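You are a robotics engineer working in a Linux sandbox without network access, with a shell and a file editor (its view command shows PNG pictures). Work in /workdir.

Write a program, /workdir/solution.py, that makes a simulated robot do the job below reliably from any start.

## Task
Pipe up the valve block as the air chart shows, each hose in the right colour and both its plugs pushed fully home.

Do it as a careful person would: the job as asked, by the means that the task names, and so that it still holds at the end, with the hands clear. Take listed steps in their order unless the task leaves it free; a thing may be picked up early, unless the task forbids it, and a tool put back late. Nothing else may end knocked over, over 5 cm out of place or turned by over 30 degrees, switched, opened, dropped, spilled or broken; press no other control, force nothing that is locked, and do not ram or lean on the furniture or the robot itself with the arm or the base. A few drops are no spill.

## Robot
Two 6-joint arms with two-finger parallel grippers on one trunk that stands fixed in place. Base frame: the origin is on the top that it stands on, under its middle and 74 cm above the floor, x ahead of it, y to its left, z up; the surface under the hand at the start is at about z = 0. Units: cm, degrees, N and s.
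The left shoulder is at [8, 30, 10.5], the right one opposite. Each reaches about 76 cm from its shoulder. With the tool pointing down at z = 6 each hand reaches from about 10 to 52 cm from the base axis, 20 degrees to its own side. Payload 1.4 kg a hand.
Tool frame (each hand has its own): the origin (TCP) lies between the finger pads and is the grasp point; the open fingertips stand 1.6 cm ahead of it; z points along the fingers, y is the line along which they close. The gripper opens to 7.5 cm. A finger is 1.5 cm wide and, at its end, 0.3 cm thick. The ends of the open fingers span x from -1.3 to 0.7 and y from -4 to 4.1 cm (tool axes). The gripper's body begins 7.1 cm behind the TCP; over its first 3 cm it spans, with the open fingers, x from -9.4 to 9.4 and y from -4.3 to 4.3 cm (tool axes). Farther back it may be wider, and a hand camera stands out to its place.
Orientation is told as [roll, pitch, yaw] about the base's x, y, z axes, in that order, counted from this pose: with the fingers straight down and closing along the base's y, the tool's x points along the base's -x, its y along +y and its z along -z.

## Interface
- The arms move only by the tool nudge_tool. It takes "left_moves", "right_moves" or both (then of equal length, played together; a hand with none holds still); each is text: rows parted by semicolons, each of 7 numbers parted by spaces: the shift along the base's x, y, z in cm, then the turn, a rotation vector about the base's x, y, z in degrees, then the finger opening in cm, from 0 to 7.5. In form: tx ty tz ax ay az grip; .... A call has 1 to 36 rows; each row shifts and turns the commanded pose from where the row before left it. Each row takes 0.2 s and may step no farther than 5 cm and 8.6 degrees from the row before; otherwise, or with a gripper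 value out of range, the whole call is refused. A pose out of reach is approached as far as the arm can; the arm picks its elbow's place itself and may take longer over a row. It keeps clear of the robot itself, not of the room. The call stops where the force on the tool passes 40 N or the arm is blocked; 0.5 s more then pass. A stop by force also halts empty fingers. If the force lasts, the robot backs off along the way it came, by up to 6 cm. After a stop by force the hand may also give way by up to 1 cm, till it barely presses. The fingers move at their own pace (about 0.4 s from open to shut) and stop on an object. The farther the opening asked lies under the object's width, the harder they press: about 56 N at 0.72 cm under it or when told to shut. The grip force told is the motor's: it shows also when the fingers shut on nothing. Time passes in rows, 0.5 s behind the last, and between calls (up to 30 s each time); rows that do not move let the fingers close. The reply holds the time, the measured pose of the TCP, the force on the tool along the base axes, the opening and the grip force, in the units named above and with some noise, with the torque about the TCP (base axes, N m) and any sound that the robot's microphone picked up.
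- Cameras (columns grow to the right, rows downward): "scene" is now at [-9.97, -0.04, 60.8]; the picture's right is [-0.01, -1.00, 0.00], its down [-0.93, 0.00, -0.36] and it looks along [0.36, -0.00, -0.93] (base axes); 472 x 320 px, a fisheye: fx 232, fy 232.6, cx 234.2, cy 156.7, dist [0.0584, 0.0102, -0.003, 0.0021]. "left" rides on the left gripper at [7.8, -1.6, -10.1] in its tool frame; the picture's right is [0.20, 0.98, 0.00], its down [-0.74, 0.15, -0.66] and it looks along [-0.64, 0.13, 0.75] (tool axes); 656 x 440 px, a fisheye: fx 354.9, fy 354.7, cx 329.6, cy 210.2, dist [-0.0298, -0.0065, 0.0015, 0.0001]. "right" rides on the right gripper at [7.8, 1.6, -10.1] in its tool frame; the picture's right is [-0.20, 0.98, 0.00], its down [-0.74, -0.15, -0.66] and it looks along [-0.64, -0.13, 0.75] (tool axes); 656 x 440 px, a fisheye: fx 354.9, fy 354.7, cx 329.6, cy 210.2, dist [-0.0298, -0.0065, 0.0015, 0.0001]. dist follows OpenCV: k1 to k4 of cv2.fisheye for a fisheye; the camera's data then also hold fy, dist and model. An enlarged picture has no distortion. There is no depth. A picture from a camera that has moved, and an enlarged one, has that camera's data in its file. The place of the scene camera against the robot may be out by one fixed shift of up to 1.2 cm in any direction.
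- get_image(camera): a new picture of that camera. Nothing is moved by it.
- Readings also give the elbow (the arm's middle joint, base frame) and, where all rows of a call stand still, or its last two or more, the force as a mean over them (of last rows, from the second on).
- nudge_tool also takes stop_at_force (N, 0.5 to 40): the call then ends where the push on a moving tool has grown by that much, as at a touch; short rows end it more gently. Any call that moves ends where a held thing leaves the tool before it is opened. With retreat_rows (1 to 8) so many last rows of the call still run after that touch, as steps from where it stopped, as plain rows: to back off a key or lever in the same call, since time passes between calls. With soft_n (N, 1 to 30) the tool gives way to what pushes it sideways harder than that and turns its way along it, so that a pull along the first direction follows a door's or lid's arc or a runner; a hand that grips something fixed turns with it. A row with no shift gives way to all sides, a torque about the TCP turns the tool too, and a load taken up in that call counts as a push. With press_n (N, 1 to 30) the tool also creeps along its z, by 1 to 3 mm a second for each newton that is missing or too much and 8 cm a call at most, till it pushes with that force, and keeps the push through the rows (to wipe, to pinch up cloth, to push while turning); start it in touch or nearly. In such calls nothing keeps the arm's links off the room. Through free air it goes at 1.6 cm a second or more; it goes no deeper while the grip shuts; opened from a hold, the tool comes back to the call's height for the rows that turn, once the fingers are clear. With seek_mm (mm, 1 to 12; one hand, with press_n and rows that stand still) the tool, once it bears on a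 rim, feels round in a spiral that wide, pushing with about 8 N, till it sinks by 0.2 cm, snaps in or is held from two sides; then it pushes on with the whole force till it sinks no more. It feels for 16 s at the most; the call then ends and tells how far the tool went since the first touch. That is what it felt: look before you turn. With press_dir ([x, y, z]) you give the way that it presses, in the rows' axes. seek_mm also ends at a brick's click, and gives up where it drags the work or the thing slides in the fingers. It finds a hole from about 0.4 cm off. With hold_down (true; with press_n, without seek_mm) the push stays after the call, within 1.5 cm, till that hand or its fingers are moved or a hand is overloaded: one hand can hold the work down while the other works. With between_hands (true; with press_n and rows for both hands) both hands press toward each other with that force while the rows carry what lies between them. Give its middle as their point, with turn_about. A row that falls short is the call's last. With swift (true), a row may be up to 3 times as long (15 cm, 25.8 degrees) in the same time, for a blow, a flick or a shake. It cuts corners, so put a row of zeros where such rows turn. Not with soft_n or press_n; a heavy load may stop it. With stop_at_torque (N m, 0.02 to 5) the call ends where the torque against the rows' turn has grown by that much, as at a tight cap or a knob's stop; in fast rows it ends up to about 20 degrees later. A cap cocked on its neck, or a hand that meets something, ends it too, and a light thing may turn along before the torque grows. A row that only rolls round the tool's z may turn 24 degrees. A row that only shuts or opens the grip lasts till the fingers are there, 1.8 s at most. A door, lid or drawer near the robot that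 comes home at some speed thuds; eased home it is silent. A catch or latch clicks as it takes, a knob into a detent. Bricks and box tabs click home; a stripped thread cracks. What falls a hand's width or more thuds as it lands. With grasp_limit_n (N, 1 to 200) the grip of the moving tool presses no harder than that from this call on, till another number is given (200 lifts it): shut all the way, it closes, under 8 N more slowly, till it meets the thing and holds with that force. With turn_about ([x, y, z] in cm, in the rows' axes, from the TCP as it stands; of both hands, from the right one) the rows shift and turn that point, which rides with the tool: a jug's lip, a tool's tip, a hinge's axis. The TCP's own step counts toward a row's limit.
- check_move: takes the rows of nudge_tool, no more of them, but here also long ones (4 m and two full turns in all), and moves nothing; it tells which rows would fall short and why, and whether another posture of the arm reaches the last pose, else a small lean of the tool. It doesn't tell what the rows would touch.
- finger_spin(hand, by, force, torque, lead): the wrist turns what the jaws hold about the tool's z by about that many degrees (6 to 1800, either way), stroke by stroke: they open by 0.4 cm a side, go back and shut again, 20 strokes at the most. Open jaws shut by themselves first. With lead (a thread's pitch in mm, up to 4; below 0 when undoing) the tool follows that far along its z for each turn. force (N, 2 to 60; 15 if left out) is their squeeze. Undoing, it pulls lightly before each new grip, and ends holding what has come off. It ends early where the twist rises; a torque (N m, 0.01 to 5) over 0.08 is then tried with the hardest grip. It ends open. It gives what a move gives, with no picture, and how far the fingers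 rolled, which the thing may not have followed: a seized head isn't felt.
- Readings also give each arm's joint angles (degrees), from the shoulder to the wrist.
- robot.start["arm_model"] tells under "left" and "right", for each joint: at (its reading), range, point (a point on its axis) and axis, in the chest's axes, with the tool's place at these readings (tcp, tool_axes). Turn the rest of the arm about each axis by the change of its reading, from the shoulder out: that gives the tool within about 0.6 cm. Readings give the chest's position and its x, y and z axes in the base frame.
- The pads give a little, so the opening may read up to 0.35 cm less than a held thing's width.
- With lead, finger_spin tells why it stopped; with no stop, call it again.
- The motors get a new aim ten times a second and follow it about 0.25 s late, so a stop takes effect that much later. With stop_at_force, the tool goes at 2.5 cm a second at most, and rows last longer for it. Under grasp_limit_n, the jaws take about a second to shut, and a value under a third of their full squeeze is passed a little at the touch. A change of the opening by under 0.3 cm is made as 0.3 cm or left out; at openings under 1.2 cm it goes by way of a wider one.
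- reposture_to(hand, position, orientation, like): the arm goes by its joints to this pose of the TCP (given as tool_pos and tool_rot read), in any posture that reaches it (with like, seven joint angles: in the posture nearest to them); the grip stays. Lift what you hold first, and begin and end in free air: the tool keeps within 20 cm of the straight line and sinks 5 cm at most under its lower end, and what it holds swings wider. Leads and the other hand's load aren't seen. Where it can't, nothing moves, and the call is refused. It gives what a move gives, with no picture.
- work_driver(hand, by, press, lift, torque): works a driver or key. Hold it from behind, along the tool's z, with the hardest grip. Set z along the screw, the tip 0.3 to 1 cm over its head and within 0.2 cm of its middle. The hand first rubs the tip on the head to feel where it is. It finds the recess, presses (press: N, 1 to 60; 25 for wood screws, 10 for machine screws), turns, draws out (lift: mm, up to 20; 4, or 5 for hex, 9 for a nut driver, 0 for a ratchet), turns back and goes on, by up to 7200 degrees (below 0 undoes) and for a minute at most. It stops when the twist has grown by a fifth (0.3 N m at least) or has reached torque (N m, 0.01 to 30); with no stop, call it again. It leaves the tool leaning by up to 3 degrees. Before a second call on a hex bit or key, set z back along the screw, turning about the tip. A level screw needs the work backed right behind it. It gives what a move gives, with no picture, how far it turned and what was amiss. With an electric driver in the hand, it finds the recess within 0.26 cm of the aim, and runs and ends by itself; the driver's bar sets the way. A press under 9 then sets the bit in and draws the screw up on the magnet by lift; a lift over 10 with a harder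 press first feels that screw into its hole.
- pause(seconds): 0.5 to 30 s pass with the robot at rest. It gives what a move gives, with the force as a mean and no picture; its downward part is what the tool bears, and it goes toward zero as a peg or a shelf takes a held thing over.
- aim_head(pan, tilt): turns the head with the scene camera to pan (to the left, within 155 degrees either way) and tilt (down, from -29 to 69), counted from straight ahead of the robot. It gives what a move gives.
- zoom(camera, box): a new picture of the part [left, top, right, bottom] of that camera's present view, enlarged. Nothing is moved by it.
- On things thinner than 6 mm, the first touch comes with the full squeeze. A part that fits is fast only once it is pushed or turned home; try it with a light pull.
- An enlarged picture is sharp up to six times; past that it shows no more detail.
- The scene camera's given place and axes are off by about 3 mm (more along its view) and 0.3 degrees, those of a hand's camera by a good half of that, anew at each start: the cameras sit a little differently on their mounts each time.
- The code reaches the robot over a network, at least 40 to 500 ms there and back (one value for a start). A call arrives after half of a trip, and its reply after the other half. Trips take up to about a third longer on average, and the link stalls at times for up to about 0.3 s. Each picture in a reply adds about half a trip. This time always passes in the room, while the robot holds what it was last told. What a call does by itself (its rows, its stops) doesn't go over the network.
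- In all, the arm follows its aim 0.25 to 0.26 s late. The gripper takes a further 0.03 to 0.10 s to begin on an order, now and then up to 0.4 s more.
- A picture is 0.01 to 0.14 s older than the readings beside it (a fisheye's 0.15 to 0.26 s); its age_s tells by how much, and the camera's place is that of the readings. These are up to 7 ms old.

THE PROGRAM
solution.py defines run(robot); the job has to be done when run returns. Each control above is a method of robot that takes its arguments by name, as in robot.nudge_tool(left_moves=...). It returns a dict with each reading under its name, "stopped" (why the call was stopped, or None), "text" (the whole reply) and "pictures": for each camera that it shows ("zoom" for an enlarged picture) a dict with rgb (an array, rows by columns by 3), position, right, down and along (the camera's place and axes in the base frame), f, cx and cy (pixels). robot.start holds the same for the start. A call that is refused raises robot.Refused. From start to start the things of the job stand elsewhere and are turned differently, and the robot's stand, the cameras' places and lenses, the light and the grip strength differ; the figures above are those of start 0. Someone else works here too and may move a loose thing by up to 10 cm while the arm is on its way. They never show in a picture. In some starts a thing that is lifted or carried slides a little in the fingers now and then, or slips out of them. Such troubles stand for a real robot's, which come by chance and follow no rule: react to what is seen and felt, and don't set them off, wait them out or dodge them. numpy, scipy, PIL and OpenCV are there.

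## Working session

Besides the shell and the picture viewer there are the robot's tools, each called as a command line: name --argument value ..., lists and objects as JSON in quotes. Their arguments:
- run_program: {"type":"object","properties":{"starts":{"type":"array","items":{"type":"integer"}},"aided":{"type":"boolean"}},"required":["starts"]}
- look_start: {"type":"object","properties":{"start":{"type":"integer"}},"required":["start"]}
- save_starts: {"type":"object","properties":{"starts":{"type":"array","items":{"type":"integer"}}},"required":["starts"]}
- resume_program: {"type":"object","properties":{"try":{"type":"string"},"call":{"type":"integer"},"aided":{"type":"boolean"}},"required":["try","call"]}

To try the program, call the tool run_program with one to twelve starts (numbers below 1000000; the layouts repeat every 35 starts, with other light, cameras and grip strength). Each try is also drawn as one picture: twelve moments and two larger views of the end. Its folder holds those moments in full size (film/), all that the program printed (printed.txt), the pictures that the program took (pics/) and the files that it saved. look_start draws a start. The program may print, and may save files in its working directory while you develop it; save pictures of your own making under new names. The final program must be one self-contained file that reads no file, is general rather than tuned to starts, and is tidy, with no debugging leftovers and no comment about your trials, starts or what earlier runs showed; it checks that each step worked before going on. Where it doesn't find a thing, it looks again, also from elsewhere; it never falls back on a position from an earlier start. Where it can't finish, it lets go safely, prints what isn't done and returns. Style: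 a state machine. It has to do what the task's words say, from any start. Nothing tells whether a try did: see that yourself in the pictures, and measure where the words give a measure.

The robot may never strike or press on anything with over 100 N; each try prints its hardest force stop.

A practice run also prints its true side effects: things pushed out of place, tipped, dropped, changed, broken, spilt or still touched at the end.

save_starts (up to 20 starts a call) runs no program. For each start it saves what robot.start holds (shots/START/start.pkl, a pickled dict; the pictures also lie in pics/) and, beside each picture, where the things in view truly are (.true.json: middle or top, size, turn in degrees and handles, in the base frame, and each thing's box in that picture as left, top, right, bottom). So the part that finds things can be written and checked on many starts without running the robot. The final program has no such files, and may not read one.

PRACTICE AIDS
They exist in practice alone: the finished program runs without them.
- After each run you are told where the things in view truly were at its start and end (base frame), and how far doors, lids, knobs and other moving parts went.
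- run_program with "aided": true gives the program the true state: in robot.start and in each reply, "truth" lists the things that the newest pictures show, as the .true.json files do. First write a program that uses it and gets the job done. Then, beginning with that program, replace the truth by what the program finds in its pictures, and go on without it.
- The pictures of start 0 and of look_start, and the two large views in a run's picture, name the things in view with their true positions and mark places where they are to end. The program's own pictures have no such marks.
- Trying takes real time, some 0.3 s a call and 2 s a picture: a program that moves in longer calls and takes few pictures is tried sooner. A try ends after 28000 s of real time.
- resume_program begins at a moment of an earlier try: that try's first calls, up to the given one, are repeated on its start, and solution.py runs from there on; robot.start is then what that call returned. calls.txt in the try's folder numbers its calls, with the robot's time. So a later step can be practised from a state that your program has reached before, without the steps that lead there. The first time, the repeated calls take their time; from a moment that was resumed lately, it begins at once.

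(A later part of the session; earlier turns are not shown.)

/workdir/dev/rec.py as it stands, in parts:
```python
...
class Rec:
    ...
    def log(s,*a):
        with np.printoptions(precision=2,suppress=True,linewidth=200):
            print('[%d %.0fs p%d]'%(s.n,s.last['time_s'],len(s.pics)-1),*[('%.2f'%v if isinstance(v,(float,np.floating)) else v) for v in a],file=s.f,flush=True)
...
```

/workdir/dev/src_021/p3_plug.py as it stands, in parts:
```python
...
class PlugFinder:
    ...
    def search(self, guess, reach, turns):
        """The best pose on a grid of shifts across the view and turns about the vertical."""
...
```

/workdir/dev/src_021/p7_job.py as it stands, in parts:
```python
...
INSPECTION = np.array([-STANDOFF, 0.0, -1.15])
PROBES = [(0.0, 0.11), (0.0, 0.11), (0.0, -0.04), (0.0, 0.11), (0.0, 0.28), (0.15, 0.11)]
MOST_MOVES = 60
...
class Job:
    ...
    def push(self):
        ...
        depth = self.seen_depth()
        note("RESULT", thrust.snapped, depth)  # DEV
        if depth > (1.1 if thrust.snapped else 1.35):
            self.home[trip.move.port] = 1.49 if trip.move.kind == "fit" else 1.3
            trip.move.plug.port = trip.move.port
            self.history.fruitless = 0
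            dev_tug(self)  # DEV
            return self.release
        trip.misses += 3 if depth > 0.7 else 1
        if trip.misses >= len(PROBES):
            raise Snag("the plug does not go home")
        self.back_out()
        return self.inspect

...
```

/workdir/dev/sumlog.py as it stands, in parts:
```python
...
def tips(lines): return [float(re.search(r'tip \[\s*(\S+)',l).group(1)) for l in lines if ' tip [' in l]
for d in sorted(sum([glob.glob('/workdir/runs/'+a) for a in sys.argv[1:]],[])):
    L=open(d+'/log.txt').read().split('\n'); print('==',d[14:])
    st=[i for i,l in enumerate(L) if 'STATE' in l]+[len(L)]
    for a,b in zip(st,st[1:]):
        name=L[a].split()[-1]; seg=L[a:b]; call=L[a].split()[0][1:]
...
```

```bash
cd /workdir/runs/021_start154; awk -F'[][ ]' '$2>=525 && $2<=560' log.txt | cut -c1-200; echo ...;  awk -F'[][ ]' '$2>=644 && $2<=660' log.txt | cut -c1-200; ls pics | sed -n '1,3p'; cat /workdir/dev/v.py
```

```text
[525 961s p214]    . left n 29 [29.69, 34.7, 5.14] [-1.6, -37.2, 0.4] F [-0.7, -0.4, 0.9] w 1.20 {'stop_at_force': 12} 
[525 961s p214] STATE inspect
[526 961s p215]    support []
[526 961s p215]    support [13, 0, 0, 0]
[527 964s p215]    . left n 5 [30.07, 34.77, 3.62] [-1.0, -35.0, -0.4] F [0.28, -0.42, 1.3] w 1.20  
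[528 964s p216] held [ 0.09 -0.12  0.62] along 0.28 pitch -3.80 0.53 blue
[528 964s p216] STATE align
[529 964s p217]    support [13]
[529 964s p217]    tip [-3.1  -0.03 -1.4 ] tilt [ 0.   -3.92  0.12] tool [ 0.13 38.12  0.11]
[530 966s p217]    . left n 6 [31.51, 35.0, 5.44] [-0.8, -31.8, -0.3] F [-1.53, -1.06, -0.85] w 1.20  
[531 966s p218]    support [13]
[531 966s p218]    tip [-1.67  0.21  0.16] tilt [ 0.   -0.79  0.32] tool [ 0.32 34.99  0.27]
[532 968s p218]    . left n 4 [32.12, 34.79, 5.41] [-1.0, -31.0, -0.5] F [-1.67, -0.99, -0.57] w 1.19  
[533 968s p219]    support [14]
[533 968s p219]    tip [-1.11 -0.01  0.03] tilt [ 0.    0.06 -0.02] tool [-0.02 34.14  0.05]
[534 970s p219]    . left n 3 [32.64, 34.77, 5.48] [-1.2, -30.7, -0.6] F [-1.49, -1.06, -1.21] w 1.19  
[535 970s p220]    support [13]
[535 970s p220]    tip [-0.59 -0.05  0.1 ] tilt [ 0.    0.31 -0.13] tool [-0.13 33.89 -0.13]
[536 971s p220]    . left n 3 [32.77, 34.81, 5.44] [-1.3, -30.5, -0.5] F [-1.75, -1.07, -1.14] w 1.19  
[537 971s p221]    support [12]
[537 971s p221]    tip [-0.46 -0.03  0.04] tilt [ 0.    0.52 -0.13] tool [-0.13 33.68 -0.19]
[537 971s p221] STATE push
[538 973s p221]    . left n 4 [33.08, 34.68, 5.25] [-1.5, -29.7, -0.4] F [-3.32, -1.05, -0.5] w 1.19  
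[538 973s p221]    bear 0.00 travel 0.30
[539 974s p221]    . left n 5 [33.11, 34.72, 5.41] [-1.4, -30.2, -0.3] F [-2.64, -0.68, -0.31] w 1.19  
[539 974s p221]    bear 3.00 travel 0.35
[540 976s p221]    . left n 5 [33.18, 34.7, 5.45] [-1.4, -30.4, -0.4] F [-5.41, -0.59, 1.22] w 1.19  
[540 976s p221]    bear 6.00 travel 0.42
[541 978s p221]    . left n 5 [33.26, 34.69, 5.42] [-1.4, -30.6, -0.4] F [-11.72, -1.49, 1.62] w 1.19  
[541 978s p221]    bear 9.00 travel 0.51
[542 979s p221]    . left n 5 [33.33, 34.62, 5.41] [-1.5, -30.5, -0.3] F [-15.27, -1.65, 3.09] w 1.19  
[542 979s p221]    bear 11.50 travel 0.57
[543 979s p222]    support [12]
[543 979s p222]    tip [-0.19 -0.17 -0.17] tilt [-0.    1.17  0.28] tool [ 0.29 33.03 -0.39]
[544 983s p222]    . left n 12 [33.02, 34.77, 5.31] [-1.3, -30.3, 0.1] F [0.32, -0.74, 0.59] w 1.19  
[544 983s p222]    bear 0.00 travel 0.26
[545 983s p223]    support [12]
[545 983s p223]    tip [-0.19 -0.15 -0.12] tilt [-0.    0.79  0.32] tool [ 0.33 33.41 -0.28]
[545 983s p223] RESULT False -0.19
[546 985s p223]    . left n 6 [30.25, 35.0, 5.63] [-0.8, -31.3, 0.4] F [1.2, -0.4, -0.4] w 1.19  
[546 985s p223] STATE inspect
[547 985s p224]    support [14]
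[548 987s p224]    . left n 5 [29.2, 34.75, 3.94] [-1.1, -30.0, -0.2] F [0.55, -0.59, 1.13] w 1.19  
[549 987s p225] held [-0.01 -0.09  0.77] along 0.44 pitch -4.10 0.55 blue
[549 987s p225] STATE align
[550 987s p226]    support [13]
[550 987s p226]    tip [-3.89  0.03 -1.59] tilt [-0.    0.76  0.36] tool [ 0.36 33.14  0.19]
[551 990s p226]    . left n 7 [31.4, 34.81, 5.66] [-1.2, -31.5, -1.4] F [-1.7, -1.24, -0.96] w 1.19  
[552 990s p227]    support [13]
[552 990s p227]    tip [-1.67  0.03  0.27] tilt [ 0.   -0.67 -0.84] tool [-0.84 34.57  0.09]
[553 991s p227]    . left n 4 [31.82, 34.56, 5.5] [-1.9, -30.6, -0.6] F [-1.77, -0.76, -0.94] w 1.19  
[554 991s p228]    support [14]
[554 991s p228]    tip [-1.26 -0.25  0.03] tilt [ 0.    0.21 -0.59] tool [-0.58 33.69 -0.65]
[555 993s p228]    . left n 4 [32.4, 34.67, 5.55] [-1.6, -30.1, -0.4] F [-1.65, -0.67, -0.34] w 1.19  
[556 993s p229]    support [14]
[556 993s p229]    tip [-0.67 -0.18  0.06] tilt [ 0.    0.68 -0.21] tool [-0.21 33.22 -0.4 ]
[557 994s p229]    . left n 3 [32.67, 34.72, 5.58] [-1.4, -30.6, -0.2] F [-0.65, -0.79, 0.65] w 1.19  
[558 994s p230]    support [13]
[558 994s p230]    tip [-0.4  -0.1   0.15] tilt [-0.    0.15  0.11] tool [ 0.11 33.75 -0.27]
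[559 996s p230]    . left n 3 [32.76, 34.78, 5.58] [-1.3, -30.7, -0.1] F [-0.6, -1.11, 0.54] w 1.19  
[560 996s p231]    support [12]
[560 996s p231]    tip [-0.29 -0.08  0.14] tilt [-0.    0.    0.11] tool [ 0.11 33.9  -0.25]
[560 996s p231] STATE push
...
[644 1089s p267]    support [13]
[644 1089s p267]    tip [-0.67 -0.02  0.04] tilt [ 0.    0.52 -0.27] tool [-0.27 31.58 -0.56]
[645 1091s p267]    . left n 3 [32.71, 34.88, 5.6] [-1.5, -28.7, -0.6] F [-0.59, -0.67, -0.11] w 1.15  
[646 1091s p268]    support [12]
[646 1091s p268]    tip [-0.38  0.04  0.06] tilt [ 0.    0.29 -0.3 ] tool [-0.3  31.81 -0.36]
[647 1092s p268]    . left n 3 [32.82, 34.86, 5.61] [-1.2, -28.9, -0.4] F [-0.89, -0.16, -0.25] w 1.15  
[648 1092s p269]    support [12]
[648 1092s p269]    tip [-0.3   0.08  0.06] tilt [-0.    0.22  0.07] tool [ 0.07 31.88 -0.17]
[648 1092s p269] STATE push
[649 1094s p269]    . left n 3 [33.16, 34.84, 5.55] [-1.1, -28.7, -0.6] F [-2.03, -0.67, -0.63] w 1.15  
[649 1094s p269]    bear 0.00 travel 0.32
[650 1095s p269]    . left n 5 [33.33, 34.98, 5.62] [-0.7, -29.3, -0.6] F [0.28, -0.4, -3.01] w 1.15  
[650 1095s p269]    bear 3.00 travel 0.51
[651 1097s p269]    . left n 5 [33.52, 34.92, 5.65] [-0.7, -29.5, -0.7] F [-4.72, -0.81, -3.19] w 1.15  
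[651 1097s p269]    bear 6.00 travel 0.71
[652 1098s p269]    . left n 5 [34.19, 34.96, 5.71] [-1.0, -30.2, -0.7] F [-7.7, -1.55, -4.44] w 1.19  
[652 1098s p269]    bear 9.00 travel 1.40
[653 1100s p269]    . left n 6 [34.52, 34.84, 5.75] [-1.2, -29.4, -0.3] F [-18.0, -1.72, 3.15] w 1.19  
[653 1100s p269]    bear 11.50 travel 1.70
[654 1100s p270]    support [13]
[654 1100s p270]    tip [1.15 0.15 0.13] tilt [-0.    0.19  0.47] tool [ 0.47 31.91 -0.05]
[655 1102s p270]    . left n 5 [34.63, 34.87, 5.68] [-1.1, -29.3, -0.4] F [-19.48, -1.78, 5.17] w 1.19  
[655 1102s p270]    bear 14.00 travel 1.81
[656 1104s p270]    . left n 4 [35.06, 34.86, 5.68] [-1.3, -29.9, -0.3] F [-19.94, -2.28, 1.57] w 1.19  ['heard: snap']
[656 1104s p270]    bear 16.00 travel 2.26
[657 1105s p270]    . left n 4 [35.11, 34.89, 5.69] [-1.5, -29.2, -0.1] F [-25.57, -2.34, 5.35] w 1.19  
[657 1105s p270]    bear 17.00 travel 2.29
[658 1109s p270]    . left n 17 [34.69, 34.91, 5.6] [-0.8, -28.4, 0.1] F [0.73, 0.08, -1.31] w 1.19  
[658 1109s p270]    bear 0.00 travel 1.84
[659 1109s p271]    support [13]
[659 1109s p271]    tip [1.59 0.13 0.02] tilt [-0.    0.64  0.75] tool [ 0.74 31.46  0.23]
[659 1109s p271] RESULT True 1.59
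[659 1109s p271] STATE release
[660 1110s p271]    . left n 2 [34.98, 35.07, 5.67] [-0.5, -29.2, 0.1] F [0.65, -0.19, -0.6] w 2.77  
000_left.json
000_left.png
000_right.json
from lib import *
r=Run(sys.argv[1]); r.show(eval(sys.argv[2]),int(sys.argv[3]) if len(sys.argv)>3 else 3,float(sys.argv[4]) if len(sys.argv)>4 else 0.75)
```

```bash
cd /workdir/dev; cat src/p3*
```

```text
# ---------------------------------------------------------------- plugs, close up

@dataclass(eq=False)
class Plug:
    colour: str
    middle: np.ndarray
    axis: np.ndarray
    score: float = 0.0
    port: int = None

    def at(self, back):
        """The point of its axis that lies so far behind the tip."""
        return self.middle + (PLUG_LENGTH / 2 - back) * self.axis

    def moved(self, pose):
        return Plug(self.colour, pose.place(self.middle), pose.rot @ self.axis, self.score)

    def same_as(self, other):
        if self.port is not None or other.port is not None:
            return self.port == other.port
        both_seen = self.score > 0 and other.score > 0
        return both_seen and np.linalg.norm(self.middle - other.middle) < 1.5 and self.axis @ other.axis > 0.9


BODY_EDGE, COLLAR_EDGE, ANY_EDGE = range(3)


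def rim(back, radius, angles, outward, kind):
    return [(back, radius, angle, outward, kind) for angle in angles]


def flanks(backs, radius, kind):
    return [(back, radius, angle, 0, kind) for back in backs for angle in (-87, 87)]


COLLAR_OUTLINE = (rim(COLLAR_FRONT, COLLAR_R, range(-80, 81, 10), 1, COLLAR_EDGE)
                  + rim(PLUG_LENGTH, COLLAR_R, range(95, 266, 10), -1, COLLAR_EDGE))
LOOSE_OUTLINE = np.array(COLLAR_OUTLINE + flanks(np.linspace(1.8, 3.7, 10), BODY_R, BODY_EDGE)
                         + rim(BODY_FRONT, BODY_R, range(-80, 81, 10), 1, BODY_EDGE)
                         + rim(0.12, STEM_R, range(-75, 76, 30), 1, ANY_EDGE)
                         + flanks((0.3, 0.6), STEM_R, ANY_EDGE))
HELD_OUTLINE = np.array(COLLAR_OUTLINE + rim(PLUG_LENGTH, COLLAR_R, range(-56, 57, 8), 1, COLLAR_EDGE))


class PlugFinder:
    """Fits the outline of a plug, seen from behind and above, to the edges in a picture."""

    def __init__(self, picture, colour, outline):
        self.picture, self.colour, self.outline = picture, colour, outline
        faint = (colour == "white") & (np.abs(outline[:, 2] - 180) < 60)
        self.kinds = np.where(faint, ANY_EDGE, outline[:, 4]).astype(int)
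        self.random = np.random.default_rng(0)

    def layers(self, sigma):
        rgb = blur(self.picture.rgb, sigma)
        light = np.log(brightness(rgb) + 12)
        tint = (rgb[..., 2] - rgb[..., 0]) / (np.median(brightness(rgb)) * 0.4 + brightness(rgb) + 8)
        collar = {"blue": tint, "orange": -tint, "white": 0.7 * light}[self.colour]
        return np.dstack([-light, 0.7 * collar, light]).astype(np.float32)

    def edges(self, middles, axes):
        """Points of the outline for many poses, and the outward normals there."""
        back, radius, angle, outward, _ = self.outline.T[..., None]
        eye = self.picture.pose.pos
        middles, axes = middles[:, None], axes[:, None]
        side = unit(np.cross(axes, eye - middles))
        radial = np.cos(np.radians(angle)) * np.cross(side, axes) + np.sin(np.radians(angle)) * side
        points = middles + (PLUG_LENGTH / 2 - back) * axes + radius * radial
        tangent = np.where(outward == 0, axes, np.cross(axes, radial))
        normals = unit(np.cross(tangent, points - eye))
        return points, normals * np.sign((normals * radial).sum(axis=-1, keepdims=True))

    def contrasts(self, layers, inner, outer):
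        step = (lookup(layers, inner) - lookup(layers, outer))[..., np.arange(len(self.kinds)), self.kinds]
        step = np.where(self.kinds == ANY_EDGE, 0.7 * np.abs(step), step)
        return step / (np.abs(step) + 0.2)

    def straddle(self, middles, axes, gap):
        points, normals = self.edges(middles, axes)
        return self.picture.pixels(points - gap * normals), self.picture.pixels(points + gap * normals)

    def search(self, guess, reach, turns):
        """The best pose on a grid of shifts across the view and turns about the vertical."""
        eye, gap = self.picture.pose, 0.12
        depth = eye.local(guess.middle)[2]
        scale = self.picture.focal[0] / depth
        layers = self.layers(0.05 * scale)
        shifts = sheet(np.zeros(3), AHEAD, LEFT, reach, reach, 0.1).reshape(-1, 3)
        shifts = shifts[np.linalg.norm(shifts, axis=1) <= reach]
        offsets = shifts[:, None, :2] * scale
        best = Plug(self.colour, guess.middle, guess.axis, -1.0)
        for turn in turns:
            axis = spin(UP * turn) @ guess.axis
            inner, outer = self.straddle(guess.middle[None], axis[None], gap)
            scores = self.contrasts(layers, inner + offsets, outer + offsets).mean(axis=1)
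            if scores.max() > best.score:
                best = Plug(self.colour, guess.middle + eye.rot @ shifts[scores.argmax()], axis, scores.max())
        return best

    def refine(self, plug, depth_spread, turn_spread, anchor=0.0):
        """Climbs to the best fit in all five freedoms, with ever finer edges.
        Where faint edges leave the depth open, `anchor` keeps it near the guess."""
        ray = unit(plug.middle - self.picture.pose.pos)
        side = unit(np.cross(plug.axis, ray))
        frame = np.array([side, np.cross(ray, side), ray])
        scale = self.picture.focal[0] / np.linalg.norm(plug.middle - self.picture.pose.pos)

        def poses(v):
            axes = unit(plug.axis + v[:, 3:4] * side + v[:, 4:5] * np.cross(side, plug.axis))
            return plug.at(3.5) + v[:, :3] @ frame + (3.5 - PLUG_LENGTH / 2) * axes, axes

        mean = np.zeros(5)
        spread = np.diag([0.1, 0.1, depth_spread, np.radians(turn_spread), np.radians(turn_spread)]) ** 2
        for gap in (0.1, 0.06, 0.035, 0.025):
            layers = self.layers(max(0.4 * gap * scale, 1.0))
            for _ in range(4):
                trials = self.random.multivariate_normal(mean, spread, 160)
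                scores = self.contrasts(layers, *self.straddle(*poses(trials), gap)).mean(axis=1)
                elite = trials[np.argsort(anchor * trials[:, 2] ** 2 - scores)[:20]]
                spread = 0.4 * spread + 0.6 * (elite - mean).T @ (elite - mean) / len(elite)
                mean = elite.mean(axis=0)
        middles, axes = poses(mean[None])
        score = self.contrasts(self.layers(0.02 * scale), *self.straddle(middles, axes, 0.05)).mean()
        return Plug(self.colour, middles[0], axes[0], float(score))


def sight_loose_plug(picture, guess, reach):
    finder = PlugFinder(picture, guess.colour, LOOSE_OUTLINE)
    return finder.refine(finder.search(guess, reach, range(-18, 19, 6)), 0.7, 6.0)


def sight_held_plug(picture, guess, hinge, spread):
    """The jaws leave a plug free to slide and to pitch about `hinge`: its collar shows where it
    is, and the edges of its nose how it is pitched."""
    collar = PlugFinder(picture, guess.colour, HELD_OUTLINE)
    plug = collar.refine(collar.search(guess, 1.1, [0]), 0.2, 0.0, anchor=1.0)
    between_jaws = np.arange(2.0, 63.0, 2.0) * np.sign((picture.pose.pos - plug.middle) @ hinge)
    pitches = np.arange(-16.0, 12.01, 0.1)
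    turns = spin(pitches[:, None] * hinge)
    level = unit(guess.axis - (guess.axis @ hinge) * hinge)
    pivot = plug.at((COLLAR_FRONT + PLUG_LENGTH) / 2)
    nose = np.array(rim(BODY_FRONT, BODY_R, between_jaws, 1, BODY_EDGE))
    points, _ = PlugFinder(picture, guess.colour, nose).edges((pivot + COLLAR_FRONT / 2 * level)[None], level[None])
    points = pivot + (points - pivot) @ turns.swapaxes(1, 2)
    strip = lookup(blur(picture.rgb, 1.0), picture.pixels(points))
    slope = np.gradient(ndimage.gaussian_filter(np.log(strip + 15), (1.5, 0.8, 0)), axis=0)
    edge = np.linalg.norm(slope - ndimage.median_filter(slope, (25, 1, 1)), axis=-1)
    edge[ndimage.maximum_filter(ring_blue(strip) + brass(strip), (15, 5)) > 0.6] = 0.0
    evidence = (edge / (edge + 0.02)).mean(axis=1)
    best = np.argmax(evidence - 0.02 * (pitches / spread) ** 2)
    sight_held_plug.debug = (pitches, evidence, best, nose)  # DEV
    axis = turns[best] @ level
    plug = collar.refine(Plug(guess.colour, pivot + COLLAR_FRONT / 2 * axis, axis), 0.3, 0.0, anchor=0.25)
    return Plug(guess.colour, plug.middle, axis, plug.score)


def collar_colour(picture, plug):
    face = np.array(rim(PLUG_LENGTH, 0.42, range(0, 360, 10), 1, COLLAR_EDGE))
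    points, _ = PlugFinder(picture, plug.colour, face).edges(plug.middle[None], plug.axis[None])
    return hose_colour(picture.colours(points))


def plug_in_port(jig, port, colour, depth):
    return Plug(colour, jig.place(port_point(port) + (depth - PLUG_LENGTH / 2) * AHEAD), jig.rot[:, 0], 1.0, port)


def seated_depth(picture, jig, port, colour):
    """How deep a plug sits in a fitting, from where its collar shows; None if there is none."""
    home = plug_in_port(jig, port, colour, HOME_DEPTH)
    finder = PlugFinder(picture, colour, np.array(COLLAR_OUTLINE))
    shifts = sheet(-0.6 * AHEAD, LEFT, AHEAD, 0.3, 1.0, 0.02).reshape(-1, 3)
    middles = home.middle + shifts @ jig.rot.T
    edges = finder.straddle(middles, np.broadcast_to(home.axis, middles.shape), 0.12)
    scores = finder.contrasts(finder.layers(0.9), *edges).mean(axis=1)
    seated_depth.debug = scores.max()  # DEV
    return HOME_DEPTH + shifts[scores.argmax(), 0] if scores.max() > 0.41 else None
```

```bash
cd /workdir/dev; cat > w1.py <<'EOF'
import re,glob,sys,numpy as np,collections
rows=[]
for f in sorted(glob.glob('/workdir/runs/0[12][0-9]_start*/log.txt')):
    run=f.split('/')[-2]
    if run[:3]<sys.argv[1]: continue
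    L=open(f).read().split('\n')
    cur=None
    for i,l in enumerate(L):
        m=re.search(r'MOVE (\w+) \S+ (\w+) (\w+).* port (\w+) \((.*?)\)',l)
        if m:
            cur=dict(run=run,kind=m[1],side=m[2],col=m[3],port=m[4],style=m[5],tries=[]); rows.append(cur); tips=[]
        m=re.search(r'tip \[(.*?)\]',l)
        if m and cur: tips.append(np.array(m[1].split(),float))
        m=re.search(r'held \[(.*?)\] along (\S+) pitch (\S+) (\S+)',l)
        if m and cur: cur['held']=(np.array(m[1].split(),float),float(m[2]),float(m[3]),float(m[4]))
        if 'STATE push' in l and cur: cur['pre']=tips[-1] if tips else None
        m=re.search(r'RESULT (\w+) (\S+)',l)
        if m and cur: cur['tries'].append((cur.get('pre'),tips[-1],m[1]=='True',float(m[2]),cur.get('held')))
fits=[r for r in rows if r['kind']=='fit' and r['tries']]
print(len(fits), collections.Counter(len(r['tries']) for r in fits))
for side in ('left','right'):
  for port in range(10):
    R=[r for r in fits if r['side']==side and r['port']==str(port)]
    if not R: continue
    S=np.array([r['tries'][-1][1] for r in R if r['tries'][-1][3]>1.1])
    print(side,port,len(R),'miss1',sum(len(r['tries'])>1 for r in R),'seated y %.3f±%.3f z %.3f±%.3f'%(S[:,1].mean(),S[:,1].std(),S[:,2].mean(),S[:,2].std()))
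for r in fits:
    if len(r['tries'])>1 or r['tries'][-1][3]<1.1:
        print(r['run'],r['side'],r['col'],r['port'],r['style'],'seatY %.2f'%r['tries'][0][4][0][1],' | '.join('%.2f,%.2f>%.2f,%.2f,%.2f'%(*t[0][1:],*t[1]) for t in r['tries']))
EOF
python w1.py 018
```

```text
479 Counter({1: 415, 2: 60, 4: 2, 3: 1, 6: 1})
left 0 48 miss1 2 seated y 0.016±0.031 z 0.034±0.043
left 1 48 miss1 3 seated y -0.004±0.023 z 0.038±0.032
left 2 48 miss1 8 seated y 0.001±0.025 z 0.042±0.024
left 3 48 miss1 9 seated y -0.000±0.026 z 0.054±0.027
left 4 21 miss1 6 seated y -0.002±0.029 z 0.052±0.024
left 6 1 miss1 1 seated y -0.020±0.000 z 0.090±0.000
left 7 4 miss1 0 seated y 0.005±0.005 z 0.070±0.024
left 8 3 miss1 0 seated y -0.023±0.005 z 0.057±0.019
right 4 29 miss1 5 seated y 0.052±0.030 z 0.054±0.019
right 5 48 miss1 7 seated y 0.052±0.025 z 0.054±0.022
right 6 47 miss1 7 seated y 0.047±0.022 z 0.057±0.017
right 7 43 miss1 6 seated y 0.061±0.022 z 0.061±0.026
right 8 45 miss1 7 seated y 0.057±0.015 z 0.059±0.023
right 9 46 miss1 3 seated y 0.043±0.031 z 0.035±0.052
018_start35 right orange 7 15, 14 seatY -0.04 -0.07,0.10>-0.16,-0.22,-0.09 | 0.01,0.10>1.47,0.15,-0.01
018_start46 left blue 1 0, 0 seatY -0.10 -0.05,0.12>0.04,0.08,-0.15 | 0.03,0.08>1.85,0.05,-0.07
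018_start46 right orange 5 0, -14 seatY 0.06 0.03,0.13>-0.14,-0.25,-0.19 | -0.01,0.13>1.42,0.10,0.08
018_start46 right white 4 0, 0 seatY 0.07 0.10,0.11>0.21,0.08,0.10 | -0.06,0.06>1.55,0.09,0.06
018_start47 right white 4 0, 0 seatY -0.13 -0.05,0.07>-0.03,-0.17,-0.21 | 0.00,0.04>1.49,0.06,0.04
018_start47 left blue 3 15, 14 seatY -0.02 -0.09,0.23>-0.15,-0.05,0.26 | -0.05,0.18>1.51,0.02,0.07
018_start48 right orange 6 0, 0 seatY -0.15 -0.13,0.08>0.24,0.07,0.07 | 0.09,0.13>1.42,0.08,0.07
018_start48 left blue 2 0, 0 seatY -0.03 -0.13,0.20>-0.04,-0.11,0.21 | 0.01,0.06>1.57,0.07,0.01
018_start49 right orange 8 15, -14 seatY 0.24 -0.03,0.13>-0.12,-0.06,-0.09 | 0.07,0.11>1.48,0.05,0.04
018_start52 right orange 8 0, -14 seatY -0.05 0.01,0.13>-0.09,-0.00,-0.02 | -0.01,0.10>1.47,0.08,0.07
018_start76 right orange 6 0, 0 seatY -0.04 -0.06,0.07>-0.12,-0.12,-0.12 | 0.03,0.05>1.49,0.03,0.07
018_start76 right orange 8 15, 0 seatY -0.01 -0.03,0.04>0.03,0.05,0.14 | 0.04,0.09>1.42,0.07,0.08
018_start81 right white 4 0, 0 seatY -0.25 -0.05,0.07>-0.04,-0.14,-0.10 | -0.01,0.15>1.53,0.07,0.04
019_start18 right orange 7 0, 0 seatY 0.13 -0.06,0.11>-0.04,0.03,0.13 | 0.01,0.08>1.46,0.06,0.08
019_start18 left blue 2 0, 0 seatY -0.32 -0.10,0.17>0.12,0.03,0.00 | 0.06,0.12>1.42,0.01,0.07
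019_start38 left white 4 0, 0 seatY -0.07 -0.00,0.17>-0.17,0.39,-0.21 | -0.07,0.10>1.45,0.01,0.06
019_start46 left blue 1 0, 0 seatY 0.01 -0.08,0.12>0.56,-0.30,0.23 | -0.05,0.04>1.68,0.01,-0.03
019_start46 right orange 5 0, -14 seatY 0.06 -0.02,0.10>-0.14,-0.13,-0.12 | 0.01,0.05>1.46,0.09,0.07
019_start46 right orange 6 0, 0 seatY 0.06 -0.05,0.04>-0.16,-0.12,-0.04 | -0.01,0.16>1.42,0.09,0.08
019_start46 right orange 7 0, 0 seatY 0.07 -0.08,0.07>-0.26,-0.16,-0.06 | 0.03,0.07>1.41,0.06,0.09
019_start46 right white 9 0, 0 seatY 0.08 0.05,0.05>-0.02,0.04,0.19 | 0.01,0.15>1.42,0.01,0.09
019_start46 left blue 0 0, 0 seatY -0.00 -0.07,0.09>0.60,0.05,0.03 | -0.02,0.19>1.67,0.07,-0.08
019_start51 right orange 5 0, -14 seatY -0.23 0.04,0.10>0.13,0.03,0.07 | 0.07,0.13>1.46,0.06,0.07
019_start76 right orange 8 15, 0 seatY -0.02 -0.01,0.05>0.09,0.08,0.14 | -0.05,0.06>1.50,0.06,0.08
019_start81 right orange 6 0, 0 seatY -0.23 -0.05,0.08>-0.21,-0.17,-0.17 | -0.00,0.04>-0.14,-0.11,-0.08 | -0.03,0.03>-0.17,-0.01,-0.20 | 0.02,0.11>1.43,0.09,0.05
019_start81 right orange 7 0, 0 seatY -0.20 -0.09,0.09>-0.02,0.06,0.11 | 0.01,0.17>1.45,0.08,0.07
019_start81 left blue 3 0, 0 seatY -0.00 -0.09,0.20>0.11,0.05,0.09 | 0.03,0.08>1.54,0.02,0.04
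019_start86 left white 4 0, 0 seatY -0.03 -0.00,0.03>0.77,-0.40,0.17 | -0.03,0.03>0.73,-0.00,0.07
019_start86 left white 4 0, 0 seatY -0.04 0.01,0.02>0.62,-0.32,0.01 | 0.04,0.12>0.58,-0.04,0.09 | 0.03,-0.06>0.73,-0.45,-0.05 | 0.15,0.08>0.68,-0.12,0.04
019_start86 left white 4 0, 0 seatY -0.03 0.06,0.06>0.66,-0.23,0.03 | -0.02,0.15>0.72,-0.03,0.03 | -0.02,0.27>0.72,0.03,0.34
019_start88 right orange 5 0, -14 seatY -0.03 -0.03,0.08>-0.11,-0.15,-0.24 | 0.05,0.16>1.50,0.05,0.06
020_start105 left orange 6 0, -14 seatY -0.03 -0.09,0.13>-0.05,-0.11,0.28 | -0.06,0.04>1.45,-0.02,0.09
020_start107 left blue 2 0, 0 seatY -0.16 -0.05,0.20>0.16,0.01,0.11 | 0.01,0.16>1.53,0.01,0.03
020_start110 left blue 3 0, 14 seatY -0.44 -0.01,0.03>-0.05,0.14,-0.26 | -0.03,0.14>1.48,0.01,0.04
020_start110 left blue 2 0, 0 seatY -0.46 0.01,0.06>-0.32,0.08,-0.22 | 0.00,0.10>1.27,-0.02,0.08
020_start112 left blue 1 0, 0 seatY -0.14 0.03,0.03>-0.26,0.08,-0.19 | -0.02,0.18>1.29,0.01,0.10
020_start112 left blue 3 0, 0 seatY -0.13 0.05,0.06>-0.17,0.13,-0.26 | -0.07,0.16>1.41,-0.06,0.11
020_start113 left blue 3 -15, 0 seatY 0.03 0.03,0.04>-0.13,0.21,-0.10 | -0.07,0.11>1.49,0.02,0.05
020_start114 right orange 6 0, 0 seatY -0.01 0.05,0.04>0.23,0.02,0.06 | 0.07,0.08>1.43,0.04,0.07
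020_start120 left blue 2 0, 14 seatY -0.21 -0.12,0.35>-0.04,0.01,0.23 | -0.03,0.08>1.49,-0.00,0.04
020_start120 left blue 3 0, 0 seatY -0.22 0.03,0.08>-0.02,-0.21,0.31 | 0.05,0.02>1.45,-0.02,0.08
020_start120 right orange 8 0, 0 seatY -0.04 -0.03,0.07>-0.04,0.09,-0.17 | 0.01,0.06>1.47,0.07,0.07
020_start120 right orange 7 0, 0 seatY -0.05 -0.08,0.11>0.01,-0.21,-0.24 | 0.03,0.19>1.43,0.07,0.09
020_start46 right orange 5 0, -14 seatY 0.07 -0.07,0.14>-0.27,-0.31,-0.35 | -0.06,0.16>1.43,0.10,0.07
020_start46 right white 4 0, 0 seatY 0.06 0.05,0.08>-0.04,0.19,0.29 | 0.05,0.12>1.52,0.08,0.08
020_start86 right orange 5 0, -14 seatY -0.05 0.01,0.08>-0.09,-0.16,-0.33 | -0.02,0.10>1.48,0.09,0.04
020_start86 left white 4 0, 0 seatY -0.18 -0.10,0.11>-0.08,-0.20,0.24 | 0.02,0.14>1.61,0.06,-0.00
021_start105 right orange 8 15, 0 seatY 0.08 0.00,0.04>0.12,0.07,0.11 | -0.05,0.18>1.42,0.08,0.10
021_start141 right orange 8 0, 0 seatY 0.11 -0.04,0.05>-0.00,-0.02,0.14 | -0.00,0.17>1.43,0.05,0.12
021_start143 right orange 5 0, -14 seatY -0.03 0.01,0.20>-0.12,0.22,0.07 | 0.04,0.10>1.44,0.06,0.08
021_start143 right orange 6 0, 0 seatY -0.06 -0.08,0.11>-0.08,-0.17,-0.19 | -0.01,0.14>1.47,0.03,0.05
021_start144 left blue 2 0, 14 seatY 0.12 -0.09,0.16>-0.02,0.01,0.21 | 0.03,0.15>1.53,-0.02,0.09
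021_start148 right white 9 0, 0 seatY -0.12 -0.00,0.05>-0.13,-0.18,-0.16 | 0.01,0.17>1.52,0.05,0.03
021_start149 left blue 2 0, 0 seatY 0.09 0.05,0.13>-0.19,0.27,-0.15 | 0.02,0.13>1.41,-0.03,0.08
021_start149 left blue 3 0, 0 seatY 0.12 0.05,0.07>0.02,0.11,0.03 | -0.06,0.15>1.47,0.01,0.06
021_start149 right white 4 0, 0 seatY 0.15 0.09,0.09>-0.11,0.25,0.33 | 0.03,0.01>1.50,0.04,0.06
021_start151 left blue 2 0, 0 seatY 0.24 -0.08,0.08>-0.06,-0.18,0.15 | 0.02,0.07>1.45,-0.03,0.06
021_start151 left blue 3 0, 0 seatY 0.23 -0.11,0.14>-0.10,-0.18,0.19 | 0.04,0.09>1.41,-0.05,0.07
021_start154 right orange 7 15, 0 seatY -0.01 -0.02,0.10>0.06,0.12,0.21 | 0.04,0.18>1.64,0.06,0.03
021_start154 right white 9 0, -14 seatY 0.04 0.04,0.08>0.97,0.04,-0.20 | 0.02,0.07>1.13,-0.01,-0.23
021_start154 left blue 0 15, 14 seatY -0.12 -0.03,0.04>-0.19,-0.15,-0.12 | -0.08,0.14>-0.02,0.00,0.07 | -0.04,-0.08>0.02,-0.07,-0.22 | -0.08,0.14>0.02,-0.02,0.08 | -0.08,0.26>-0.00,-0.08,0.17 | 0.08,0.06>1.59,0.13,0.02
021_start155 left white 4 -15, 0 seatY 0.16 0.02,0.04>-0.02,-0.13,0.32 | 0.05,0.09>1.52,-0.02,0.06
021_start155 right orange 6 0, 0 seatY 0.08 -0.06,0.06>-0.06,-0.18,-0.17 | 0.02,0.15>1.52,0.03,0.05
021_start76 left blue 3 15, 14 seatY -0.27 0.06,0.06>-0.07,0.18,-0.34 | 0.00,0.05>1.44,-0.02,0.09
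```

View /workdir/runs/021_start154/film.png

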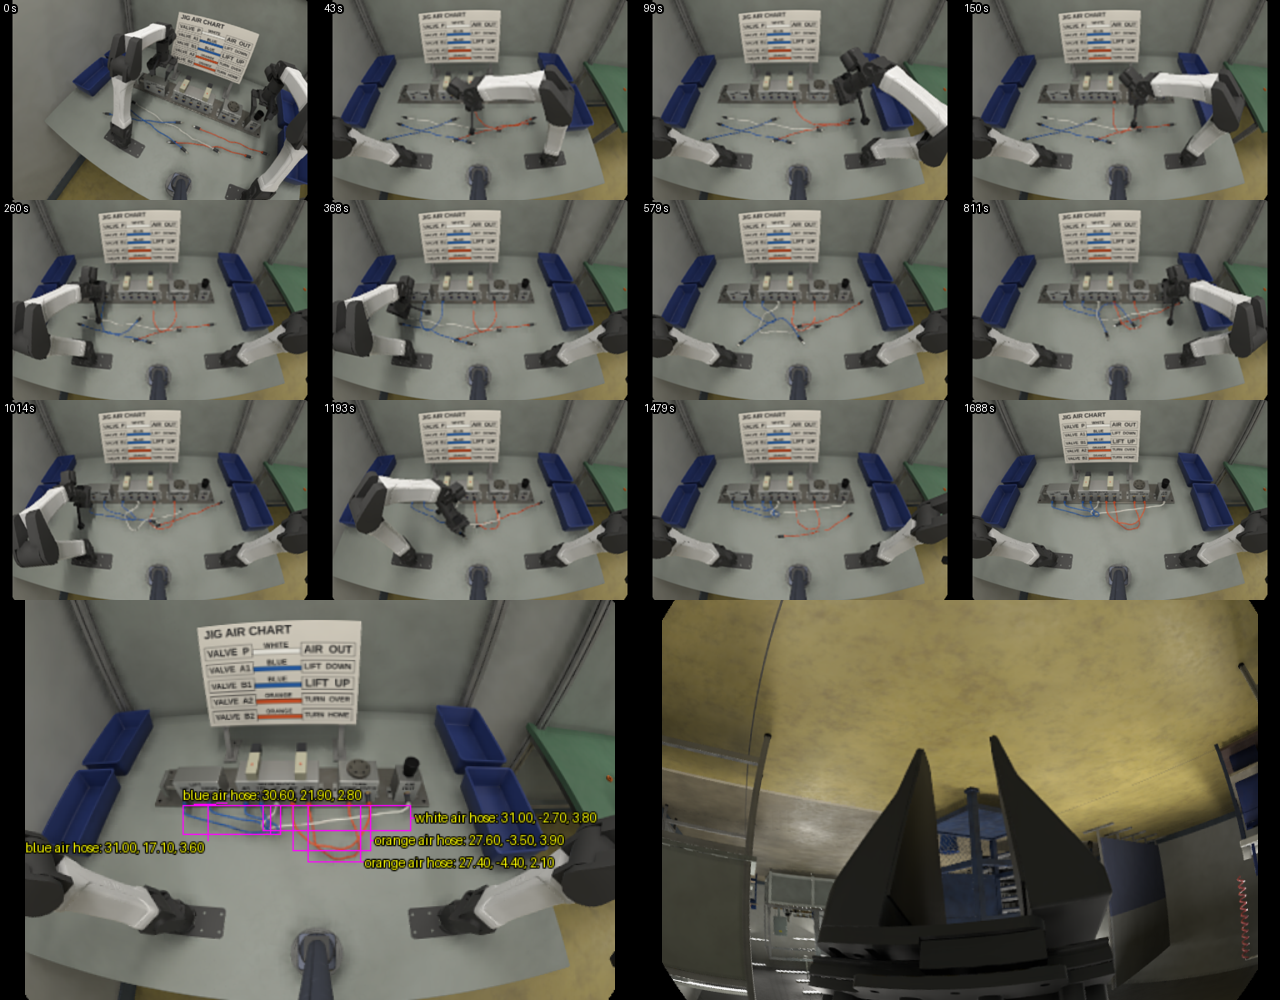

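```bash
cd /workdir/dev; python - <<'EOF'
p='src/p7_job.py'; s=open(p).read()
s=s.replace("""PROBES = [(0.0, 0.11), (0.0, 0.11), (0.0, -0.04), (0.0, 0.11), (0.0, 0.28), (0.15, 0.11)]""",
"""PROBES = np.array([0.025, 0.11]) + [(0, 0), (0, 0), (0.14, 0), (0, -0.15), (0, 0), (-0.14, 0), (0, 0.17)]""")
s=s.replace("trip.misses += 3 if depth > 0.7 else 1","trip.misses += 4 if depth > 0.7 else 1")
open(p,'w').write(s)
EOF
bash build.sh dev; cat src/p2*
```

```text
2024 solution.py

# ---------------------------------------------------------------- the jig

FACE_STEP = 0.04
SEARCH_REACH = 6.0
FACE_SPANS = [(15.0, 27.5), (-10.2, 10.2), (-25.5, -15.5), (-36.0, -31.0)]
CHART_DOWN = -np.array([np.sin(np.radians(CHART_TILT)), 0.0, np.cos(np.radians(CHART_TILT))])


def port_point(port):
    return LEFT * PORT_Y[port]


def mosaic(pictures, points):
    """Colours at points, each from the picture that has it farthest from its edge."""
    colours = np.zeros(points.shape, np.float32)
    best = np.zeros(points.shape[:-1])
    for picture in pictures:
        pixels = picture.pixels(points)
        depth = np.minimum(pixels, picture.size - 1 - pixels).min(axis=-1)
        better = depth > best
        colours[better], best[better] = lookup(picture.rgb, pixels[better]), depth[better]
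    return colours


def find_jig_roughly(pictures):
    """The jig's pose from its row of blue rings on brass nuts, or None."""
    step = 0.15
    points = sheet(np.array([39.0, 0.0, PORT_Z]), LEFT, AHEAD, 62.0, 12.0, step)
    rgb = blur(mosaic(pictures, points), 0.7)
    rings = blur(ring_blue(rgb) * (1 - hose_blue(rgb)), 2.5)
    nuts = np.roll(blur(brass(rgb), 2.5), -round(1.3 / step), axis=0)
    fittings = np.sqrt(np.minimum(rings, 0.4) * np.minimum(nuts, 0.3))
    best = (0.0, None)
    for yaw, scale in itertools.product(np.arange(-12, 12.1, 0.5), (0.98, 1.0, 1.02)):
        offsets = np.rint(PORT_Y[:, None] * heading(yaw + 90.0)[:2] * scale / step).astype(int)
        score = sum(np.roll(fittings, -offset, axis=(0, 1)) for offset in offsets) / len(PORT_Y)
        if score.max() > best[0]:
            best = (score.max(), Pose(points.reshape(-1, 3)[score.argmax()], spin(UP * yaw)))
    return best[1] if best[0] > 0.1 else None


def bore_scores(rgb, step):
    """How much each place of a square-on picture looks like the mouth of a free fitting."""
    radius = np.linalg.norm(sheet(np.zeros(3), AHEAD, LEFT, 0.64, 0.64, step), axis=-1)
    mask = (radius < 0.64).astype(np.float32)
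    ring = ramp(radius, BORE_R - 0.04, BORE_R + 0.04).astype(np.float32)
    blueness = blur(rgb[..., 2] - 0.5 * (rgb[..., 0] + rgb[..., 1]), 0.8)
    scores = cv2.matchTemplate(blueness, ring, cv2.TM_CCOEFF_NORMED, mask=mask)
    blue_share = cv2.matchTemplate(ring_blue(blur(rgb, 0.8)), ring * mask, cv2.TM_CCORR)
    return np.nan_to_num(scores, posinf=0, neginf=0) * ramp(blue_share / (ring * mask).sum(), 0.1, 0.4)


def find_bore(picture, camera, port, reach):
    """Where a fitting's mouth shows on its own plane for a camera pose in the jig's frame."""
    points = sheet(port_point(port), -LEFT, -UP, reach + 0.64, reach + 0.64, FACE_STEP)
    scores = bore_scores(picture.colours(points, camera), FACE_STEP)
    place, score = best_match(scores)
    shift = (place - (np.array(scores.shape[::-1]) - 1) / 2) * FACE_STEP
    return port_point(port) - shift[0] * LEFT - shift[1] * UP, score


def refine_jig(pictures, jig):
    """The jig's pose in the head camera's frame from the mouths of all fittings, or None."""
    for reach in (0.9, 0.3):
        seen = []
        for port in range(len(PORT_Y)):
            picture = best_view(pictures, jig.place(port_point(port)))
            point, score = find_bore(picture, jig.inverse() @ picture.pose, port, reach)
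            if score > 0.45:
                seen.append((port, picture, picture.pixels(jig.place(point))))
        if len(seen) < 7:
            return None

        def pose(v):
            return Pose(v[:3], spin(UP * v[3]))

        def misfit(v):
            return np.concatenate([picture.pixels(pose(v).place(port_point(port))) - pixel
                                   for port, picture, pixel in seen])

        fit = least_squares(misfit, np.append(jig.pos, bearing(jig.rot[:, 0])), loss="soft_l1")
        jig = pose(fit.x)
    return jig if np.median(np.abs(fit.fun)) < 1.0 else None


@dataclass
class Landmark:
    """A patch of lettering on an upright plane of the jig, as the head camera saw it."""
    centre: np.ndarray
    down: np.ndarray
    step: float
    patch: np.ndarray

    def scores(self, picture, camera, reach):
        cells = round(reach / self.step)
        if not picture.inside(picture.pixels(self.centre, camera), 8):
            return np.zeros((2 * cells + 1,) * 2, np.float32)
        half = (len(self.patch) // 2 + cells) * self.step
        view = picture.colours(sheet(self.centre, -LEFT, self.down, half, half, self.step), camera)
        return cv2.matchTemplate(blur(brightness(view), 1.0), self.patch, cv2.TM_CCOEFF_NORMED)

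    def find(self, picture, camera, reach):
        scores = self.scores(picture, camera, reach)
        place, score = best_match(scores)
        shift = (place - (np.array(scores.shape[::-1]) - 1) / 2) * self.step
        return self.centre - shift[0] * LEFT + shift[1] * self.down, score


def pick_landmarks(pictures, jig, points, down, step, half, spacing):
    """Patches of a plane whose pattern pins them down both ways."""
    grey = blur(brightness(mosaic(pictures, jig.place(points))), 0.6)
    contrast = np.sqrt(np.maximum(cv2.cornerMinEigenVal(np.log(grey + 10), 2 * half - 3), 0))
    free = np.zeros(grey.shape, np.uint8)
    free[half:-half, half:-half] = contrast[half:-half, half:-half] > 0.45 * contrast.max()
    marks = []
    while free.any():
        row, column = np.unravel_index((contrast * free).argmax(), grey.shape)
        patch = grey[row - half:row + half + 1, column - half:column + half + 1]
        marks.append(Landmark(points[row, column], down, step, patch))
        cv2.circle(free, (int(column), int(row)), round(spacing / step), 0, -1)
    return marks


def face_landmarks(pictures, jig):
    marks = []
    for low, high in FACE_SPANS:
        points = sheet(np.array([FACE_X, (low + high) / 2, 2.55]), -LEFT, -UP, (high - low) / 2, 1.45, FACE_STEP)
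        marks += pick_landmarks(pictures, jig, points, -UP, FACE_STEP, 17, 0.9)
    return marks


def chart_landmarks(picture, jig):
    points = sheet(CHART_FOOT - 7.5 * CHART_DOWN, -LEFT, CHART_DOWN, 20.5, 7.3, 0.1)
    return pick_landmarks([picture], jig, points, CHART_DOWN, 0.1, 17, 3.0)


def camera_guesses(picture, guess, face_marks):
    """Shifts of a guessed camera pose that bring much of the lettering into place, best first."""
    near = [mark for mark in face_marks if abs(mark.centre[1] - guess.pos[1]) < 14.0]
    scores = [ndimage.maximum_filter(mark.scores(picture, guess, SEARCH_REACH), 17) for mark in near]
    votes = blur(ramp(np.array(scores), 0.55, 0.9).sum(axis=0), 4.0)
    for _ in range(4):
        place, _ = best_match(votes)
        cv2.circle(votes, place.astype(int).tolist(), round(1.2 / FACE_STEP), 0.0, -1)
        shift = (place - (len(votes) - 1) / 2) * FACE_STEP
        yield guess.shifted(shift[0] * LEFT + shift[1] * UP)


def fit_camera(picture, guess, face_marks, chart_marks):
    """A hand camera's true pose in the jig's frame, and how many marks on the block bear it out."""
    near = [mark for mark in face_marks if abs(mark.centre[1] - guess.pos[1]) < 19.0]
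    ports = [port for port in range(len(PORT_Y)) if abs(PORT_Y[port] - guess.pos[1]) < 19.0]
    camera, pivot, values = guess, guess.place([0.0, 0.0, 14.0]), np.zeros(6)

    def pose(v):
        return guess.turned(v[3:], pivot).shifted(v[:3])

    for face_reach, chart_reach in ((0.9, None), (0.6, 2.5), (0.2, 0.6)):
        found = [(mark.centre, *mark.find(picture, camera, face_reach), 0.75) for mark in near]
        found += [(port_point(port), *find_bore(picture, camera, port, face_reach), 0.55) for port in ports]
        on_face = sum(score > needed for _, _, score, needed in found)
        if chart_reach:
            found += [(mark.centre, *mark.find(picture, camera, chart_reach), 0.75) for mark in chart_marks]
        if on_face < 3:
            return guess, 0
        matches = [(point, seen) for point, seen, score, needed in found if score > needed]
        points, seen = np.array(matches).swapaxes(0, 1)
        pixels = picture.pixels(seen, camera)

        def misfit(v):
            return np.concatenate([(picture.pixels(points, pose(v)) - pixels).ravel(), v[:3] / 4.0, v[3:] / 12.0])

        for scale in (3.0, 0.7):
            values = least_squares(misfit, values, loss="cauchy", f_scale=scale).x
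        camera = pose(values)
    good = points[:on_face][np.linalg.norm(picture.pixels(points, camera) - pixels, axis=1)[:on_face] < 1.2]
    return camera, len(good) if len(good) and np.ptp(good[:, 1]) > 3.5 else 0


# ---------------------------------------------------------------- the chart

@dataclass
class Line:
    """One line of the chart: a hose colour and the two fittings that it joins."""
    colour: str
    ports: tuple


def last_word(cell):
    """The last word in a cell of the chart, with a margin of a fifth of its height."""
    ink = cell < 0.5 * (np.median(cell) + cell.min())
    columns, rows = np.flatnonzero(ink.any(axis=0)), np.flatnonzero(ink.any(axis=1))
    if len(rows) < 10 or len(columns) < 10:
        return None
    first = columns[np.diff(columns).argmax() + 1]
    word = cell[rows[0]:rows[-1] + 1, first:columns[-1] + 1]
    return np.pad(word, len(word) // 5, constant_values=np.median(cell))


def label_likeness(word, label):
    """How well a word, at whatever size, matches the middle of a fitting's label."""
    best = 0.0
    for height in np.arange(1.2, 2.1, 0.05):
        scale = height / FACE_STEP / len(word)
        scaled = blur(cv2.resize(word, None, fx=scale, fy=scale, interpolation=cv2.INTER_AREA), 1.0)
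        top, left = (np.array(label.shape) - scaled.shape) // 2 - 6
        if min(top, left) > 0:
            best = max(best, cv2.matchTemplate(label[top:-top, left:-left], scaled, cv2.TM_CCOEFF_NORMED).max())
    return best


def read_chart(chart, faces, jig):
    """The chart's lines, by matching its words to the fittings' labels; None if unreadable."""
    labels = [blur(brightness(mosaic(faces, jig.place(
        sheet(np.array([FACE_X, y, 2.05]), -LEFT, -UP, 3.2, 1.4, FACE_STEP)))), 0.6) for y in PORT_Y]

    def cut(y, height, half_width, half_height):
        centre = CHART_FOOT + y * LEFT - height * CHART_DOWN
        return chart.colours(jig.place(sheet(centre, -LEFT, CHART_DOWN, half_width, half_height, 0.05)))

    ends = []
    for ports, y, half_width in ((VALVE_PORTS, 13.15, 6.1), (OTHER_PORTS, -12.8, 6.5)):
        words = [last_word(brightness(cut(y, height, half_width, 1.35))) for height in CHART_ROWS]
        if any(word is None for word in words):
            return None
        likeness = np.array([[label_likeness(word, labels[port]) for port in ports] for word in words])
        rows, picks = linear_sum_assignment(-likeness)
        read_chart.debug = getattr(read_chart, "debug", []) + [likeness]  # DEV
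        if likeness[rows, picks].min() < 0.55:
            return None
        ends.append([ports[pick] for pick in picks])
    colours = [hose_colour(cut(0.4, height - 0.45, 5.0, 0.25)) for height in CHART_ROWS]
    return [Line(colour, tuple(sorted(ports))) for colour, *ports in zip(colours, *ends)]
```

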